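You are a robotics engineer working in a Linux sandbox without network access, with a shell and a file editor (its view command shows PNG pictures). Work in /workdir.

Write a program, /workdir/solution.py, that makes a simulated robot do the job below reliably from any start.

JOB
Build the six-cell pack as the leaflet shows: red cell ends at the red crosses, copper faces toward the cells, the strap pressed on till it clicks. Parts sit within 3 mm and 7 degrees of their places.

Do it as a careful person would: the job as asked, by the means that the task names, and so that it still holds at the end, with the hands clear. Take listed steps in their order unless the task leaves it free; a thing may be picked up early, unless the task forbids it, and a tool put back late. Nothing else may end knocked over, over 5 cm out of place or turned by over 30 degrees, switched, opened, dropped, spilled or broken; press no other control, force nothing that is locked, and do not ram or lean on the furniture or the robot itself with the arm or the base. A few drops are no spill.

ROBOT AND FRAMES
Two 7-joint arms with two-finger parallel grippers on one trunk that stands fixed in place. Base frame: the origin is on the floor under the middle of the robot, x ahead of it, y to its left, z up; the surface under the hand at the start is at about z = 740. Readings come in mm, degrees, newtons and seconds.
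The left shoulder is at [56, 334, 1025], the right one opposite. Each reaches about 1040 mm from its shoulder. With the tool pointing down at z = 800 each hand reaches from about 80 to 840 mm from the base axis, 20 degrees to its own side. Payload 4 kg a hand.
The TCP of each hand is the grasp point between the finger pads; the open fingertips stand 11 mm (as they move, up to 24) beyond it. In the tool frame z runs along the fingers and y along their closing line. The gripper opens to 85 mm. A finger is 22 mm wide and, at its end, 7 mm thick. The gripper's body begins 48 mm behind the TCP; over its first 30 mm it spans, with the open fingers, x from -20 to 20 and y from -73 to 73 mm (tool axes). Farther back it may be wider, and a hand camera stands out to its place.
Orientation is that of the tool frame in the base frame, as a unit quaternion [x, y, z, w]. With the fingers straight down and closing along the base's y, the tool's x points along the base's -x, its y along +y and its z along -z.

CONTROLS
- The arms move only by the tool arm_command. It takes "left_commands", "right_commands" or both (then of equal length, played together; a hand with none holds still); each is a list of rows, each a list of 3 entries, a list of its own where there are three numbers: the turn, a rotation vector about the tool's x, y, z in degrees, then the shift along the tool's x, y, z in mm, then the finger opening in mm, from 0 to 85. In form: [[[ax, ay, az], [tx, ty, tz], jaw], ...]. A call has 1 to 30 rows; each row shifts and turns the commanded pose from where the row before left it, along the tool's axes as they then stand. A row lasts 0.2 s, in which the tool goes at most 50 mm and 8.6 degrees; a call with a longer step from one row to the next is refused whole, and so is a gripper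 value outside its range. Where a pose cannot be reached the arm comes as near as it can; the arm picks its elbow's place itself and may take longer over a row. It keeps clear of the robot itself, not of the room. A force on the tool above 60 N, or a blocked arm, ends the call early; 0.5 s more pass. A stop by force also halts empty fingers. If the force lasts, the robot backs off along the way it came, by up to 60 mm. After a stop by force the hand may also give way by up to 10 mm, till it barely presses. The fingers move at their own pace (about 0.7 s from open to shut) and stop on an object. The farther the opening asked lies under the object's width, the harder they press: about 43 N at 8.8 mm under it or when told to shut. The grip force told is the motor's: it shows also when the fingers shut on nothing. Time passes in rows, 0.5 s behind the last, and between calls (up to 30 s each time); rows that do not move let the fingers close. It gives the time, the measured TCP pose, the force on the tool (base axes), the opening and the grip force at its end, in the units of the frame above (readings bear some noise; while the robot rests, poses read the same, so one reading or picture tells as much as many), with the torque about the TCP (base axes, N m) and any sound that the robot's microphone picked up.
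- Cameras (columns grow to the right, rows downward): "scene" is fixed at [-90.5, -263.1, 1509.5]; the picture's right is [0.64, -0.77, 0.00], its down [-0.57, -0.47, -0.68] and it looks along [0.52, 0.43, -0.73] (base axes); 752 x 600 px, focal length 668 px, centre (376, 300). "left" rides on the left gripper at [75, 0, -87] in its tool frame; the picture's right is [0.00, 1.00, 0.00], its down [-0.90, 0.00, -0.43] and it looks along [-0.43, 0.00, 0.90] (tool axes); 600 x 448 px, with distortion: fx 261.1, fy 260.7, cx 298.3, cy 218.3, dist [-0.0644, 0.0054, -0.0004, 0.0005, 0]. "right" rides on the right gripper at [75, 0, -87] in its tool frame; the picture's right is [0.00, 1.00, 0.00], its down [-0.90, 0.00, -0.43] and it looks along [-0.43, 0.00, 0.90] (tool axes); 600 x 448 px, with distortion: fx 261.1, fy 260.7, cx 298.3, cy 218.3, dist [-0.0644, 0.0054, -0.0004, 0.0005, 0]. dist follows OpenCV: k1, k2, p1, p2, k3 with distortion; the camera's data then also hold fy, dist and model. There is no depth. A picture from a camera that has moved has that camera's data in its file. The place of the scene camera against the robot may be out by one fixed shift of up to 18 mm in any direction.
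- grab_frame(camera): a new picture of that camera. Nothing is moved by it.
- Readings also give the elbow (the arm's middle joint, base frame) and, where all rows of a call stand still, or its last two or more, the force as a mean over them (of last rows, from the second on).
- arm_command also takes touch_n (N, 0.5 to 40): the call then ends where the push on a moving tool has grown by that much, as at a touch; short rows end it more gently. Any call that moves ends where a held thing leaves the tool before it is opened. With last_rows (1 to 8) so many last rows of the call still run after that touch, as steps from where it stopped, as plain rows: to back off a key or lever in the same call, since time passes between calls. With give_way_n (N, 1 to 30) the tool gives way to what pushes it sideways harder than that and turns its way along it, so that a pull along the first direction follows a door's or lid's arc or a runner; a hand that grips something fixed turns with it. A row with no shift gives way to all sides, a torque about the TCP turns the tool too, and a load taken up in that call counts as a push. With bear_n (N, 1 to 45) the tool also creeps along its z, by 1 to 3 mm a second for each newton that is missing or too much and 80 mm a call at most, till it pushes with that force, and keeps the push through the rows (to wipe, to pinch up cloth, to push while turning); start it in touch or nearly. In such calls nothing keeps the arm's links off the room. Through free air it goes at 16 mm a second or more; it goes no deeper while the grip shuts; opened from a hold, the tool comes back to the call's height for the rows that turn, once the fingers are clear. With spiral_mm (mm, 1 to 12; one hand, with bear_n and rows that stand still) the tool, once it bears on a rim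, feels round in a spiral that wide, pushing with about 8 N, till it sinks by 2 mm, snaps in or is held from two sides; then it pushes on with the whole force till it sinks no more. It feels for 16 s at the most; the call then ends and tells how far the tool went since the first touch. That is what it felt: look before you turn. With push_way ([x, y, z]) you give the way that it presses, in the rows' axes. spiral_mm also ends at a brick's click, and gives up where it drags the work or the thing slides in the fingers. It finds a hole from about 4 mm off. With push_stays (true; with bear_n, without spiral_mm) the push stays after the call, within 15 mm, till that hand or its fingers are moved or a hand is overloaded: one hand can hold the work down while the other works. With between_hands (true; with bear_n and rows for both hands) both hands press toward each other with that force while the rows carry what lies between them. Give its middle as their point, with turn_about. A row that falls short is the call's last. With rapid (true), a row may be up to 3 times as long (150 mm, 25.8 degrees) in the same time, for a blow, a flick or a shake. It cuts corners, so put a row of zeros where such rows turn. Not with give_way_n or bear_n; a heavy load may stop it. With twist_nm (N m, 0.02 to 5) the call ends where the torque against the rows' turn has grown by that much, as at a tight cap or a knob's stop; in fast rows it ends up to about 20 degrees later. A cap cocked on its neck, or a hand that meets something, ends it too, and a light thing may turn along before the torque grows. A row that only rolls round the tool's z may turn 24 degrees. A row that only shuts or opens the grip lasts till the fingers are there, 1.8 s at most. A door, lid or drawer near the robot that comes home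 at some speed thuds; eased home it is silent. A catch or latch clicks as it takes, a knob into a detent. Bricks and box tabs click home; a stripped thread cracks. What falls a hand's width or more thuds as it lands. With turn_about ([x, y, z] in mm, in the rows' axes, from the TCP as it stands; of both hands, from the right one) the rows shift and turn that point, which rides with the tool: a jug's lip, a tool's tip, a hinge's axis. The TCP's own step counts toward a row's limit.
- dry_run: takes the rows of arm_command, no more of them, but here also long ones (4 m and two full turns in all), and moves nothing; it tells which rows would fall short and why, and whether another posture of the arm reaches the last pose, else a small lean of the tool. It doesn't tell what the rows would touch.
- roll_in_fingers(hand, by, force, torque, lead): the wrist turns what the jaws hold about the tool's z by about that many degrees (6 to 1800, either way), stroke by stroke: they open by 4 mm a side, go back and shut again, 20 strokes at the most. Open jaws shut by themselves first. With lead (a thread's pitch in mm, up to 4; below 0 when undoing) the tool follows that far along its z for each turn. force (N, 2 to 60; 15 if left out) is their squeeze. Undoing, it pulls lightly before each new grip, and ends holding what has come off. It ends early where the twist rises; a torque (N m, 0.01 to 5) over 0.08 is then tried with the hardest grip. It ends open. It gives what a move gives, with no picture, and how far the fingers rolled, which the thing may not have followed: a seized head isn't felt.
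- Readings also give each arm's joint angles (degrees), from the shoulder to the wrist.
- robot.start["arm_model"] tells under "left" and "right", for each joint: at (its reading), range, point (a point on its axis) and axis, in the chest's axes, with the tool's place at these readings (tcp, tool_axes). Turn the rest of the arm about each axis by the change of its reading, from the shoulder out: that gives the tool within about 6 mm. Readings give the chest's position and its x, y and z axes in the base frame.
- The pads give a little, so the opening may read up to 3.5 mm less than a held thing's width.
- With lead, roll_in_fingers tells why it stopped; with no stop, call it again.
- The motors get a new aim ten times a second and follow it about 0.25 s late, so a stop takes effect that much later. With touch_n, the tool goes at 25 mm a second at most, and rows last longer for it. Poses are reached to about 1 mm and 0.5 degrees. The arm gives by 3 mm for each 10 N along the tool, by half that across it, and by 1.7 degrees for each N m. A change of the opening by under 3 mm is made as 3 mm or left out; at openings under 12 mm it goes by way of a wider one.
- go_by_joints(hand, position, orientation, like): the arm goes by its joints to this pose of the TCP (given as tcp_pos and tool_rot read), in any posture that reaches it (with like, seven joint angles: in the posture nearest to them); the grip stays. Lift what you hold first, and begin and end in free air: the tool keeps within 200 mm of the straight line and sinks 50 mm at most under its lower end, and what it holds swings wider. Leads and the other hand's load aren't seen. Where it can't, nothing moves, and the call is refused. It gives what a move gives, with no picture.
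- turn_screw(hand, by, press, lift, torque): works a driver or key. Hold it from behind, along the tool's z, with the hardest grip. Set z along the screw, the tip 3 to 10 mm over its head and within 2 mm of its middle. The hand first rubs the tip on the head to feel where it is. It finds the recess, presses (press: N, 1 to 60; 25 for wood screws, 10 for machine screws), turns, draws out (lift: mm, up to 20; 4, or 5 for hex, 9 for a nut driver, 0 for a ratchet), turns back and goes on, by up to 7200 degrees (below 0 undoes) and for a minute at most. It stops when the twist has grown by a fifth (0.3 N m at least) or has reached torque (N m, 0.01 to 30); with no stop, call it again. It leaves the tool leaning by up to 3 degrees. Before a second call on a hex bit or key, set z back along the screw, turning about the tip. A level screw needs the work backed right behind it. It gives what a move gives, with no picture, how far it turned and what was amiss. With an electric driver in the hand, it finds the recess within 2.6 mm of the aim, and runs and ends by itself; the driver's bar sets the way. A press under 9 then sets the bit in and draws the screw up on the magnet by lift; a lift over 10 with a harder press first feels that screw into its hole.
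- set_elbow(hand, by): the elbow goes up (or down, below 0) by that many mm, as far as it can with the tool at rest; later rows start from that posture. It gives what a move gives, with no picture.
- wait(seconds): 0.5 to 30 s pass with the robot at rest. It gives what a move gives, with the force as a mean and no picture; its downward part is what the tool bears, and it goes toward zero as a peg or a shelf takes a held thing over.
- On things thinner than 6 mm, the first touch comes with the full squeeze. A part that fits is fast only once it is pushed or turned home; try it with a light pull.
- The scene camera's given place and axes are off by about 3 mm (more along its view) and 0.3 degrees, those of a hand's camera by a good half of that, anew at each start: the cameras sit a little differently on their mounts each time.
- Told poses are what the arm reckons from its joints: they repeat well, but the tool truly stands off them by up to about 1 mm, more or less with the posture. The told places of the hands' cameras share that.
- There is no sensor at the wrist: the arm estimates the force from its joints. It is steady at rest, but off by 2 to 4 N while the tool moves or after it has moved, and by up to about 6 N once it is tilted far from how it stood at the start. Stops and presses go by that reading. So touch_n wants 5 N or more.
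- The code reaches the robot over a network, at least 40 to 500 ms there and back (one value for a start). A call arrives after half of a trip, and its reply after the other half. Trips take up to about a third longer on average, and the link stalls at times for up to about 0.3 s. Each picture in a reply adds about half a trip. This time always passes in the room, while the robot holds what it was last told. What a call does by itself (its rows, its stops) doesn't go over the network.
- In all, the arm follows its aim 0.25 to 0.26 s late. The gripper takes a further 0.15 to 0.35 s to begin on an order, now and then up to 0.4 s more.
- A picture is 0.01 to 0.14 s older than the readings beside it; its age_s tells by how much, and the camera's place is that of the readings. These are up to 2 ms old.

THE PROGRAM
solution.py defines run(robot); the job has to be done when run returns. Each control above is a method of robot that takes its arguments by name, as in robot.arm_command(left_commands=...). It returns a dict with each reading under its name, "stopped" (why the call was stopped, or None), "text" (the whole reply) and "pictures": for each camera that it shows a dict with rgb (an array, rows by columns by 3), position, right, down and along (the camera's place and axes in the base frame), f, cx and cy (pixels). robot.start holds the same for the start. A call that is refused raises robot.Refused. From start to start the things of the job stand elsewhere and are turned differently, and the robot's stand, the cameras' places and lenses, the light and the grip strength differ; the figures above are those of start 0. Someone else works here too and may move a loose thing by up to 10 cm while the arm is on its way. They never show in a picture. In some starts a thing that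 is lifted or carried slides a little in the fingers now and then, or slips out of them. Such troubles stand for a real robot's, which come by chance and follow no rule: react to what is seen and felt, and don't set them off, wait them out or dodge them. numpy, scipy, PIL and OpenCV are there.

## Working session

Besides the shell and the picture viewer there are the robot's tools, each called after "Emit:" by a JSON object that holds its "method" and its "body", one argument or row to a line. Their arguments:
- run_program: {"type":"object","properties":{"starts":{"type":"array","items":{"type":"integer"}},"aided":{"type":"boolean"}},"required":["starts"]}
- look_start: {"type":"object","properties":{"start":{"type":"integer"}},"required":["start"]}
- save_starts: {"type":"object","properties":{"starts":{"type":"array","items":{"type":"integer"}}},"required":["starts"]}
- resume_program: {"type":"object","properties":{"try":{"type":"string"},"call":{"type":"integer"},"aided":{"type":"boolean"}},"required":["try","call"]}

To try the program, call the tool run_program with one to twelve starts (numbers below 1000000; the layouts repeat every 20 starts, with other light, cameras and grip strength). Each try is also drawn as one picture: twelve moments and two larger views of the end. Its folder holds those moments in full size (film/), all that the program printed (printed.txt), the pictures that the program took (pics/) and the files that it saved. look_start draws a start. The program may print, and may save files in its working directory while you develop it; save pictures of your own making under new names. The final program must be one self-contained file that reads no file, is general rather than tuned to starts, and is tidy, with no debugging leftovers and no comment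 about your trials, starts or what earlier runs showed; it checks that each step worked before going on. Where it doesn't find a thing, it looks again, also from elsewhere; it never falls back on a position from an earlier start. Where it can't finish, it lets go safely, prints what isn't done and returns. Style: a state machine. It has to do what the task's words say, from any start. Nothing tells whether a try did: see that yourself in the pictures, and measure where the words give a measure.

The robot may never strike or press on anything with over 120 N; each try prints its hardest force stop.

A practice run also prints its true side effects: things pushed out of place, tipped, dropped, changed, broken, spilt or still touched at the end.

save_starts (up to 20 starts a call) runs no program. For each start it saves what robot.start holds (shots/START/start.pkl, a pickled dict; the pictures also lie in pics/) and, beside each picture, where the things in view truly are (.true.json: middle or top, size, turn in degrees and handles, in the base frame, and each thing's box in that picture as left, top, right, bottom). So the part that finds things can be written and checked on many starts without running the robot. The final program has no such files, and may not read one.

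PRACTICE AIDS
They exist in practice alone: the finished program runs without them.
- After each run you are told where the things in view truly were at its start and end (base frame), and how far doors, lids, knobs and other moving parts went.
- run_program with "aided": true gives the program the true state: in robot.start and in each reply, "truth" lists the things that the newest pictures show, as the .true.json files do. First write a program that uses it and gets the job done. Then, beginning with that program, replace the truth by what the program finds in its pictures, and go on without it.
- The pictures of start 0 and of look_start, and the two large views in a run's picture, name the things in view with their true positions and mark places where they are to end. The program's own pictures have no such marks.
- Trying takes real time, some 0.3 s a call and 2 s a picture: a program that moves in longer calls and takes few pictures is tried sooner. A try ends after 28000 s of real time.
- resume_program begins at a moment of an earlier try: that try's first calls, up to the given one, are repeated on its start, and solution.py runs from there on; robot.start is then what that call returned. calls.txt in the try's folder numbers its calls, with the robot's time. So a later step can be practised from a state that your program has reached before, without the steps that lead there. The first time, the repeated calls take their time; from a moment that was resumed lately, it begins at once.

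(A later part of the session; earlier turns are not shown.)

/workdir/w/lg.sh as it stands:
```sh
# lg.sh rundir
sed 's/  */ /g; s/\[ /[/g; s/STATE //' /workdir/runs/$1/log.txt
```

Emit:
{"method": "run_program", "body": {
  "starts": [910,912,913,916,917,919,904],
  "aided": true
}}

```text
start 910: the program ran to its end; ended at 1375 s after 814 calls; force stops 0; side effects: none; picture: runs/040_start910/film.png
truly, at the start (base frame, mm): green cell middle [442.0, 50.0, 759.0], turned -92.0 degrees; green cell middle [441.0, 4.0, 759.0], turned -92.0 degrees; green cell middle [439.0, -42.0, 759.0], turned -92.0 degrees; green cell middle [437.0, -88.0, 759.0], turned -92.0 degrees; green cell middle [435.0, -134.0, 759.0], turned -92.0 degrees; green cell middle [433.0, -176.0, 759.0], turned -92.0 degrees; cell link middle [297.0, -197.0, 758.0], turned 179.0 degrees; cell link middle [313.0, -60.0, 758.0], turned -106.0 degrees; cell link middle [453.0, 156.0, 766.0], turned -169.0 degrees; cell link middle [572.0, 176.0, 747.0], turned -54.0 degrees; cell link middle [326.0, -237.0, 758.0], turned -31.0 degrees; red terminal middle [489.0, -327.0, 759.0], turned 109.0 degrees; black terminal middle [561.0, -193.0, 759.0], turned 115.0 degrees; cell strap middle [368.0, -35.0, 749.0], turned -89.0 degrees; link board middle [510.0, 126.0, 746.0], turned -96.0 degrees; aerial tube middle [536.0, 239.0, 797.0], turned -90.0 degrees
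truly, at the end (base frame, mm): green cell middle [571.0, 6.0, 756.0], turned 90.0 degrees; green cell middle [571.0, -48.0, 756.0], turned 90.0 degrees; green cell middle [571.0, -21.0, 756.0], turned -90.0 degrees; green cell middle [571.0, -74.0, 756.0], turned 90.0 degrees; green cell middle [571.0, -102.0, 756.0], turned 91.0 degrees; green cell middle [572.0, -128.0, 756.0], turned -90.0 degrees; cell link middle [599.0, -115.0, 763.0], turned 90.0 degrees; cell link middle [599.0, -62.0, 763.0], turned 90.0 degrees; cell link middle [598.0, -8.0, 763.0], turned 91.0 degrees; cell link middle [544.0, -89.0, 763.0], turned -90.0 degrees; cell link middle [543.0, -35.0, 763.0], turned -89.0 degrees; red terminal middle [543.0, 5.0, 764.0], turned -90.0 degrees; black terminal middle [544.0, -129.0, 764.0], turned -90.0 degrees; cell strap middle [571.0, -62.0, 778.0], turned 90.0 degrees; yellow lamp lens middle [408.0, -529.0, 746.0], turned -90.0 degrees; white lamp lens middle [408.0, -601.0, 746.0], turned -90.0 degrees
1 of 14: cell seated
2 of 14: cell seated
3 of 14: cell seated
injected drop: cell
aim: the part left the fingers
5 of 14: cell seated
6 of 14: cell seated
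7 of 14: link seated
8 of 14: link seated
9 of 14: link seated
10 of 14: link seated
injected drop: link
aim: the part left the fingers
11 of 14: link seated
injected drop: black terminal
aim: the part left the fingers
12 of 14: black terminal seated
13 of 14: red terminal seated
14 of 14: strap seated
the pack is built
[1375.1 c114] end pictures 114 troubles 3 steps 141

start 912: the program ran to its end; ended at 1176 s after 765 calls; force stops 0; side effects: none; picture: runs/040_start912/film.png
truly, at the start (base frame, mm): green cell middle [440.0, 46.0, 759.0], turned -88.0 degrees; green cell middle [442.0, 0.0, 759.0], turned -88.0 degrees; green cell middle [444.0, -46.0, 759.0], turned -88.0 degrees; green cell middle [445.0, -92.0, 759.0], turned -88.0 degrees; green cell middle [447.0, -138.0, 759.0], turned -88.0 degrees; green cell middle [449.0, -181.0, 759.0], turned -88.0 degrees; cell link middle [371.0, 158.0, 758.0], turned -177.0 degrees; cell link middle [518.0, 80.0, 758.0], turned 14.0 degrees; cell link middle [447.0, 194.0, 750.0], turned -152.0 degrees; cell link middle [631.0, 128.0, 758.0], turned 93.0 degrees; cell link middle [318.0, -276.0, 758.0], turned 173.0 degrees; red terminal middle [501.0, 14.0, 759.0], turned 100.0 degrees; black terminal middle [304.0, -156.0, 759.0], turned 116.0 degrees; cell strap middle [355.0, 6.0, 749.0], turned 85.0 degrees; aerial tube middle [536.0, 239.0, 797.0], turned -90.0 degrees; tall blue damper stay middle [600.0, 241.0, 774.0], turned -90.0 degrees
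truly, at the end (base frame, mm): green cell middle [569.0, -130.0, 756.0], turned -89.0 degrees; green cell middle [568.0, -49.0, 756.0], turned 91.0 degrees; green cell middle [567.0, 5.0, 756.0], turned 91.0 degrees; green cell middle [567.0, -22.0, 756.0], turned 91.0 degrees; green cell middle [568.0, -76.0, 756.0], turned -89.0 degrees; green cell middle [568.0, -103.0, 756.0], turned 91.0 degrees; cell link middle [596.0, -62.0, 763.0], turned 91.0 degrees; cell link middle [595.0, -8.0, 763.0], turned 91.0 degrees; cell link middle [540.0, -90.0, 763.0], turned -90.0 degrees; cell link middle [596.0, -116.0, 763.0], turned 91.0 degrees; cell link middle [540.0, -36.0, 763.0], turned -89.0 degrees; red terminal middle [540.0, 4.0, 764.0], turned -89.0 degrees; black terminal middle [541.0, -130.0, 764.0], turned -89.0 degrees; cell strap middle [568.0, -62.0, 778.0], turned 91.0 degrees; yellow lamp lens middle [408.0, -529.0, 746.0], turned -90.0 degrees; white lamp lens middle [408.0, -601.0, 746.0], turned -90.0 degrees
1 of 14: cell seated
injected drop: cell
aim: the part left the fingers
2 of 14: cell seated
3 of 14: cell seated
4 of 14: cell seated
5 of 14: cell seated
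6 of 14: cell seated
injected drop: link
aim: the part left the fingers
7 of 14: link seated
8 of 14: link seated
9 of 14: link seated
10 of 14: link seated
injected drop: link
aim: the part left the fingers
11 of 14: link seated
12 of 14: black terminal seated
13 of 14: red terminal seated
14 of 14: strap seated
the pack is built
[1175.7 c113] end pictures 111 troubles 3 steps 136

start 913: the program ran to its end; ended at 1823 s after 1283 calls; force stops 0; side effects: none; picture: runs/040_start913/film.png
truly, at the start (base frame, mm): green cell middle [397.0, 99.0, 759.0], turned -92.0 degrees; green cell middle [395.0, 53.0, 759.0], turned -92.0 degrees; green cell middle [393.0, 7.0, 759.0], turned -92.0 degrees; green cell middle [391.0, -39.0, 759.0], turned -92.0 degrees; green cell middle [389.0, -85.0, 759.0], turned -92.0 degrees; green cell middle [387.0, -127.0, 759.0], turned -92.0 degrees; cell link middle [465.0, 134.0, 758.0], turned 152.0 degrees; cell link middle [327.0, 192.0, 758.0], turned 68.0 degrees; cell link middle [623.0, 235.0, 758.0], turned 166.0 degrees; cell link middle [543.0, 128.0, 747.0], turned 132.0 degrees; cell link middle [329.0, -243.0, 758.0], turned -122.0 degrees; red terminal middle [536.0, -296.0, 759.0], turned -148.0 degrees; black terminal middle [264.0, -168.0, 759.0], turned 95.0 degrees; cell strap middle [263.0, 5.0, 749.0], turned -97.0 degrees; aerial tube middle [486.0, 289.0, 797.0], turned -90.0 degrees; tall blue damper stay middle [550.0, 291.0, 774.0], turned -90.0 degrees
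truly, at the end (base frame, mm): green cell middle [525.0, 49.0, 756.0], turned -90.0 degrees; green cell middle [525.0, -59.0, 756.0], turned -90.0 degrees; green cell middle [524.0, 76.0, 756.0], turned 90.0 degrees; green cell middle [525.0, -4.0, 756.0], turned 90.0 degrees; green cell middle [524.0, -31.0, 756.0], turned 89.0 degrees; green cell middle [525.0, 22.0, 756.0], turned 89.0 degrees; cell link middle [552.0, 9.0, 763.0], turned 90.0 degrees; cell link middle [547.0, -163.0, 760.0], turned -81.0 degrees; cell link middle [552.0, 63.0, 763.0], turned 90.0 degrees; cell link middle [497.0, 35.0, 763.0], turned -90.0 degrees; cell link middle [552.0, -45.0, 763.0], turned 90.0 degrees; red terminal middle [279.0, -72.0, 759.0], turned 150.0 degrees; black terminal middle [264.0, -168.0, 759.0], turned 95.0 degrees; cell strap middle [273.0, 51.0, 753.0], turned 180.0 degrees; white lamp lens middle [428.0, -546.0, 746.0], turned -90.0 degrees; white lamp lens middle [358.0, -551.0, 746.0], turned -90.0 degrees
injected drop: cell
aim: the part left the fingers
1 of 14: cell seated
the cradle is not where it was
aim: the left hand fell short
put_back: no free spot for the held part
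aim: the left hand fell short
put_back: no free spot for the held part
grasp: the fingers missed the strap
a strap is not where it was
2 of 14: cell seated
3 of 14: cell seated
4 of 14: cell seated
5 of 14: cell seated
a cell is missing
6 of 14: cell seated
7 of 14: link seated
8 of 14: link seated
injected drop: link
aim: the part left the fingers
9 of 14: link seated
10 of 14: link seated
a link is missing
a link is missing
a link is not where it was
a link is missing
a link is missing
a link is missing
a link is missing
not done: link, black terminal, red terminal, strap
[1822.6 c320] end pictures 218 troubles 7 steps 176

start 916: the program ran to its end; ended at 1092 s after 744 calls; force stops 0; side effects: none; picture: runs/040_start916/film.png
truly, at the start (base frame, mm): green cell middle [453.0, 157.0, 759.0], turned -84.0 degrees; green cell middle [458.0, 111.0, 759.0], turned -84.0 degrees; green cell middle [463.0, 65.0, 759.0], turned -84.0 degrees; green cell middle [468.0, 19.0, 759.0], turned -84.0 degrees; green cell middle [473.0, -26.0, 759.0], turned -84.0 degrees; green cell middle [478.0, -68.0, 759.0], turned -84.0 degrees; cell link middle [583.0, 281.0, 758.0], turned 178.0 degrees; cell link middle [496.0, 284.0, 747.0], turned -42.0 degrees; cell link middle [300.0, 142.0, 758.0], turned 110.0 degrees; cell link middle [392.0, 196.0, 758.0], turned 71.0 degrees; cell link middle [372.0, -183.0, 758.0], turned 171.0 degrees; red terminal middle [584.0, -202.0, 759.0], turned 59.0 degrees; black terminal middle [320.0, 34.0, 759.0], turned -74.0 degrees; cell strap middle [390.0, -21.0, 749.0], turned -90.0 degrees; body post middle [488.0, 399.0, 778.0], turned -90.0 degrees; body post middle [488.0, 339.0, 778.0], turned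 -90.0 degrees
truly, at the end (base frame, mm): green cell middle [564.0, -27.0, 756.0], turned -91.0 degrees; green cell middle [565.0, 79.0, 756.0], turned -91.0 degrees; green cell middle [566.0, 106.0, 756.0], turned 89.0 degrees; green cell middle [565.0, 54.0, 756.0], turned 89.0 degrees; green cell middle [565.0, 27.0, 756.0], turned -91.0 degrees; green cell middle [564.0, -1.0, 756.0], turned 90.0 degrees; cell link middle [592.0, 39.0, 763.0], turned 89.0 degrees; cell link middle [537.0, 13.0, 763.0], turned -91.0 degrees; cell link middle [538.0, 67.0, 763.0], turned -91.0 degrees; cell link middle [592.0, -14.0, 763.0], turned 89.0 degrees; cell link middle [593.0, 93.0, 763.0], turned 89.0 degrees; red terminal middle [539.0, 107.0, 764.0], turned -91.0 degrees; black terminal middle [537.0, -27.0, 764.0], turned -91.0 degrees; cell strap middle [565.0, 40.0, 778.0], turned -91.0 degrees; white lamp lens middle [408.0, -501.0, 746.0], turned -90.0 degrees; white lamp lens middle [478.0, -496.0, 746.0], turned -90.0 degrees
1 of 14: cell seated
2 of 14: cell seated
injected drop: cell
aim: the part left the fingers
3 of 14: cell seated
4 of 14: cell seated
5 of 14: cell seated
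6 of 14: cell seated
injected drop: link
aim: the part left the fingers
injected drop: link
aim: the part left the fingers
8 of 14: link seated
9 of 14: link seated
10 of 14: link seated
11 of 14: link seated
12 of 14: black terminal seated
13 of 14: red terminal seated
14 of 14: strap seated
the pack is built
[1091.6 c108] end pictures 108 troubles 3 steps 131

start 917: the program ran to its end; ended at 1058 s after 752 calls; force stops 0; side effects: none; picture: runs/040_start917/film.png
truly, at the start (base frame, mm): green cell middle [459.0, 55.0, 759.0], turned -92.0 degrees; green cell middle [457.0, 9.0, 759.0], turned -92.0 degrees; green cell middle [456.0, -37.0, 759.0], turned -92.0 degrees; green cell middle [454.0, -83.0, 759.0], turned -92.0 degrees; green cell middle [452.0, -129.0, 759.0], turned -92.0 degrees; green cell middle [451.0, -171.0, 759.0], turned -92.0 degrees; cell link middle [311.0, -42.0, 758.0], turned 86.0 degrees; cell link middle [295.0, 113.0, 758.0], turned 114.0 degrees; cell link middle [379.0, 71.0, 758.0], turned 165.0 degrees; cell link middle [635.0, 75.0, 758.0], turned 73.0 degrees; cell link middle [651.0, -311.0, 746.0], turned -79.0 degrees; red terminal middle [516.0, 77.0, 759.0], turned -98.0 degrees; black terminal middle [639.0, -101.0, 759.0], turned -3.0 degrees; cell strap middle [379.0, -100.0, 749.0], turned -89.0 degrees; aerial tube middle [536.0, 239.0, 797.0], turned -90.0 degrees; body post middle [488.0, 239.0, 778.0], turned -90.0 degrees
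truly, at the end (base frame, mm): green cell middle [566.0, -126.0, 756.0], turned -90.0 degrees; green cell middle [566.0, 9.0, 756.0], turned 90.0 degrees; green cell middle [566.0, -18.0, 756.0], turned -90.0 degrees; green cell middle [566.0, -45.0, 756.0], turned 90.0 degrees; green cell middle [566.0, -72.0, 756.0], turned -90.0 degrees; green cell middle [566.0, -100.0, 756.0], turned 90.0 degrees; cell link middle [594.0, -59.0, 763.0], turned 90.0 degrees; cell link middle [593.0, -112.0, 763.0], turned 90.0 degrees; cell link middle [594.0, -5.0, 763.0], turned 90.0 degrees; cell link middle [538.0, -32.0, 763.0], turned -90.0 degrees; cell link middle [538.0, -86.0, 763.0], turned -90.0 degrees; red terminal middle [539.0, 9.0, 764.0], turned -90.0 degrees; black terminal middle [538.0, -126.0, 764.0], turned -90.0 degrees; cell strap middle [566.0, -59.0, 778.0], turned 90.0 degrees; yellow lamp lens middle [408.0, -529.0, 746.0], turned -90.0 degrees; white lamp lens middle [408.0, -601.0, 746.0], turned -90.0 degrees
1 of 14: cell seated
2 of 14: cell seated
injected drop: cell
aim: the part left the fingers
3 of 14: cell seated
4 of 14: cell seated
injected drop: cell
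aim: the part left the fingers
6 of 14: cell seated
7 of 14: link seated
8 of 14: link seated
9 of 14: link seated
injected drop: link
aim: the part left the fingers
10 of 14: link seated
11 of 14: link seated
12 of 14: black terminal seated
13 of 14: red terminal seated
14 of 14: strap seated
the pack is built
[1057.8 c119] end pictures 109 troubles 3 steps 133

start 919: the program ran to its end; ended at 1099 s after 744 calls; force stops 0; side effects: none; picture: runs/040_start919/film.png
truly, at the start (base frame, mm): green cell middle [455.0, 53.0, 759.0], turned -90.0 degrees; green cell middle [455.0, 7.0, 759.0], turned -90.0 degrees; green cell middle [455.0, -39.0, 759.0], turned -90.0 degrees; green cell middle [455.0, -85.0, 759.0], turned -90.0 degrees; green cell middle [455.0, -131.0, 759.0], turned -90.0 degrees; green cell middle [455.0, -173.0, 759.0], turned -90.0 degrees; cell link middle [317.0, 68.0, 758.0], turned -107.0 degrees; cell link middle [406.0, 148.0, 746.0], turned -57.0 degrees; cell link middle [360.0, 218.0, 758.0], turned 177.0 degrees; cell link middle [532.0, 76.0, 758.0], turned -35.0 degrees; cell link middle [361.0, -310.0, 758.0], turned -77.0 degrees; red terminal middle [673.0, -303.0, 759.0], turned -159.0 degrees; black terminal middle [310.0, -110.0, 759.0], turned 88.0 degrees; cell strap middle [379.0, -46.0, 749.0], turned 96.0 degrees; aerial tube middle [536.0, 239.0, 797.0], turned -90.0 degrees; body post middle [488.0, 239.0, 778.0], turned -90.0 degrees
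truly, at the end (base frame, mm): green cell middle [565.0, -71.0, 756.0], turned -90.0 degrees; green cell middle [566.0, 9.0, 756.0], turned 90.0 degrees; green cell middle [565.0, -18.0, 756.0], turned -90.0 degrees; green cell middle [566.0, -44.0, 756.0], turned 90.0 degrees; green cell middle [565.0, -98.0, 756.0], turned 90.0 degrees; green cell middle [565.0, -126.0, 756.0], turned -90.0 degrees; cell link middle [593.0, -58.0, 763.0], turned 90.0 degrees; cell link middle [538.0, -85.0, 763.0], turned -90.0 degrees; cell link middle [593.0, -112.0, 763.0], turned 90.0 degrees; cell link middle [593.0, -5.0, 763.0], turned 90.0 degrees; cell link middle [538.0, -31.0, 763.0], turned -90.0 degrees; red terminal middle [537.0, 9.0, 764.0], turned -90.0 degrees; black terminal middle [537.0, -125.0, 764.0], turned -90.0 degrees; cell strap middle [565.0, -58.0, 778.0], turned 90.0 degrees; yellow lamp lens middle [408.0, -529.0, 746.0], turned -90.0 degrees; white lamp lens middle [408.0, -601.0, 746.0], turned -90.0 degrees
1 of 14: cell seated
2 of 14: cell seated
3 of 14: cell seated
4 of 14: cell seated
injected drop: cell
aim: the part left the fingers
5 of 14: cell seated
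injected drop: cell
aim: the part left the fingers
6 of 14: cell seated
7 of 14: link seated
8 of 14: link seated
9 of 14: link seated
injected drop: link
aim: the part left the fingers
10 of 14: link seated
11 of 14: link seated
12 of 14: black terminal seated
13 of 14: red terminal seated
14 of 14: strap seated
the pack is built
[1098.6 c114] end pictures 111 troubles 3 steps 136

start 904: the program ran to its end; ended at 3669 s after 2396 calls; force stops 0; side effects: none; picture: runs/040_start904/film.png
truly, at the start (base frame, mm): green cell middle [412.0, 156.0, 759.0], turned -91.0 degrees; green cell middle [411.0, 110.0, 759.0], turned -91.0 degrees; green cell middle [411.0, 64.0, 759.0], turned -91.0 degrees; green cell middle [410.0, 18.0, 759.0], turned -91.0 degrees; green cell middle [409.0, -28.0, 759.0], turned -91.0 degrees; green cell middle [408.0, -70.0, 759.0], turned -91.0 degrees; cell link middle [327.0, 264.0, 766.0], turned -144.0 degrees; cell link middle [424.0, 272.0, 766.0], turned 176.0 degrees; cell link middle [488.0, 167.0, 758.0], turned 175.0 degrees; cell link middle [555.0, 244.0, 758.0], turned -20.0 degrees; cell link middle [519.0, -239.0, 758.0], turned 165.0 degrees; red terminal middle [374.0, -236.0, 759.0], turned 45.0 degrees; black terminal middle [282.0, -137.0, 759.0], turned 175.0 degrees; cell strap middle [290.0, 30.0, 749.0], turned -102.0 degrees; tall blue damper stay middle [550.0, 341.0, 774.0], turned -90.0 degrees; short red damper stay middle [550.0, 397.0, 767.0], turned -90.0 degrees
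truly, at the end (base frame, mm): green cell middle [414.0, 155.0, 760.0], turned -91.0 degrees; green cell middle [569.0, 79.0, 761.0], turned 170.0 degrees; green cell middle [413.0, 63.0, 760.0], turned -91.0 degrees; green cell middle [512.0, 107.0, 756.0], turned 90.0 degrees; green cell middle [331.0, -90.0, 751.0], turned 31.0 degrees; green cell middle [411.0, -72.0, 760.0], turned -91.0 degrees; cell link middle [327.0, 264.0, 766.0], turned -144.0 degrees; cell link middle [424.0, 272.0, 766.0], turned 176.0 degrees; cell link middle [274.0, -318.0, 758.0], turned 150.0 degrees; cell link middle [555.0, 244.0, 758.0], turned -20.0 degrees; cell link middle [519.0, -239.0, 758.0], turned 165.0 degrees; red terminal middle [374.0, -236.0, 759.0], turned 45.0 degrees; black terminal middle [301.0, 121.0, 759.0], turned 119.0 degrees; cell strap middle [285.0, -196.0, 749.0], turned 180.0 degrees; white lamp lens middle [428.0, -496.0, 746.0], turned -90.0 degrees; pack strap middle [338.0, 553.0, 749.0], turned -90.0 degrees
injected drop: cell
aim: the part left the fingers
1 of 14: cell seated
grasp: the fingers missed the strap
grasp: the fingers missed the strap
not done: cell, cell, cell, cell, cell, link, link, link, link, link, black terminal, red terminal, strap
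[3668.6 c603] end pictures 283 troubles 3 steps 331
```

```bash
cd /workdir; bash w/lg.sh 040_start904 | grep -v "route room\|fit cradle\|truth\| view \|sits\|held \|stopped\|feel off" | sed -n 14,90p | cut -c1-175
```

```text
[174.8] locate
[174.8] find cell [('0.83', [407, -70, 761]), ('0.83', [408, -28, 761]), ('0.82', [410, 109, 761]), ('0.80', [410, 64, 761]), ('0.78', [409, 18, 761]), ('0.77', [412, 155, 761
[174.8] find strap [('1.00', [291, 30, 750])]
[174.8] find link [('0.98', [327, 264, 766]), ('0.97', [555, 243, 759]), ('0.97', [424, 272, 767]), ('0.92', [520, -240, 759]), ('0.90', [488, 167, 758]), ('0.30', [355, -424,
[174.8] find red terminal [('0.96', [375, -237, 760]), ('0.57', [525, 398, 778]), ('0.55', [548, 399, 765]), ('0.44', [394, 345, 750]), ('0.43', [575, 398, 777]), ('0.32', [48
[174.8] find black terminal [('0.85', [282, -137, 759]), ('0.50', [320, 420, 767])]
[174.8] loose [('cel', [407, -70, 761]), ('cel', [408, -28, 761]), ('cel', [410, 109, 761]), ('cel', [410, 64, 761]), ('cel', [409, 18, 761]), ('cel', [412, 155, 761]), ('str'
[174.8] choose
[174.8] move cell [410.45 109.46 761.47] tilt 2 right grip 0 cost 7 seat 0
[174.8] examine
[204.3] settle cell 0.91 sense 1.37 at [411. 109.4 758.6] d [0.5 -0.1 -2.8] [0.1 2.1 -2.4] tilt 4.1
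[204.3] grasp
[215.9] drops at {0, 10, 12}
[215.9] aim (drop)
[226.2] DROPPED cell [25. -33. 0.] 18
[227.4] recover
[233.0] search
[250.5] settle link 0.97 sense 0.81 at [488.8 167.3 758. ] d [0.3 0.2 -0.3] [0.1 0.2 -0. ] tilt 0.2
[250.5] find cell []
[250.5] survey
[312.0] find_cradle
[312.0] find cradle [('0.86', [512, 39, 758])]
[312.0] find cradle [('0.86', [512, 39, 758])]
[312.0] locate
[312.0] find cell [('0.81', [408, -70, 760]), ('0.77', [412, 156, 760]), ('0.77', [408, -28, 760]), ('0.77', [409, 18, 760]), ('0.74', [410, 64, 760])]
[312.0] find cell []
[312.0] find strap [('1.00', [291, 30, 750])]
[312.0] find link [('0.97', [424, 272, 766]), ('0.94', [555, 243, 758]), ('0.94', [488, 167, 758]), ('0.94', [520, -240, 758]), ('0.93', [327, 265, 766])]
[312.0] find red terminal [('0.92', [375, -237, 760]), ('0.54', [547, 399, 768]), ('0.50', [575, 398, 778]), ('0.36', [393, 406, 749]), ('0.35', [394, 346, 752]), ('0.30', [47
[312.0] find black terminal [('0.91', [282, -137, 759]), ('0.50', [321, 433, 750])]
[312.0] loose [('cel', [408, -70, 760]), ('cel', [412, 156, 760]), ('cel', [408, -28, 760]), ('cel', [409, 18, 760]), ('cel', [410, 64, 760]), ('str', [291, 30, 750]), ('lin',
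[312.0] choose
[312.0] move cell [409.47 17.75 760.31] tilt 0 left grip 0 cost 33 seat 0
[312.0] examine
[355.2] settle cell 0.90 sense 1.40 at [409.7 17.8 759.5] d [0.2 0. -0.8] [-0. -6.9 2.4] tilt 6.5
[355.2] grasp
[366.6] aim
[377.7] insert
[383.6] release
[389.1] verify
[391.6] choose
[391.6] move cell [408.43 -28.24 760.04] tilt 1 left grip 0 cost 6 STOP [331. -90. 751.5] up 1.0
[391.6] examine
[409.7] settle cell 0.94 sense 1.38 at [408. -28.4 758.4] d [-0.5 -0.2 -1.7] [0.1 2.8 -1.7] tilt 3.3
[409.7] grasp
[421.0] set_down
[445.6] choose
[445.6] move link [488.43 167.17 758.13] tilt 0 left grip 36 cost 16 STOP [274.5 -317.13 740. ] up 1.0
[445.6] examine
[460.3] settle link 0.91 sense 0.00 at [487.9 167.6 759.8] d [-0.5 0.5 1.7] [-0.1 0.5 0.1] tilt 0.2
[460.3] grasp
[473.4] set_down
[490.3] choose
[490.3] move strap [290.85 30.5 750. ] tilt 0 right grip 3 cost 27 STOP [292. 111. 740.] up 1.0
[490.3] examine
[512.6] settle strap 1.00 sense 0.00 at [290.6 30.7 750.8] d [-0.3 0.2 0.8] [-0. 0. -0.1] tilt 0.1
[512.6] grasp
[523.1] set_down
[538.9] choose
[538.9] move strap [292. 111. 749.5] tilt 0 right grip 2 cost 19 STOP [292. 24. 740.] up 1.0
[538.9] examine
[557.1] settle strap 0.90 sense 0.00 at [293. 111.5 751. ] d [1. 0.5 1.5] [0. -0.1 0.1] tilt 0.1
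[557.1] grasp
[567.7] set_down
[583.2] choose
[583.2] move black terminal [281.94 -136.7 759.28] tilt 1 right grip 30 cost 7 STOP [301.87 120.5 740. ] up 1.0
[583.2] examine
[601.3] settle black terminal 0.87 sense 0.30 at [282. -136.9 758.7] d [0.1 -0.2 -0.6] [-0. 1.1 -2.3] tilt 0.6
[601.3] grasp
[612.3] set_down
[627.9] choose
[627.9] move strap [292. 24. 749.5] tilt 0 left grip 2 cost 36 STOP [289. -195. 740.] up 1.0
[627.9] examine
[648.2] settle strap 0.92 sense 0.00 at [292.3 23.3 750.8] d [0.3 -0.7 1.3] [-0. -0.1 -0.5] tilt 0.1
[648.2] grasp
[658.5] TROUBLE grasp the fingers missed the strap
[658.5] recover
```

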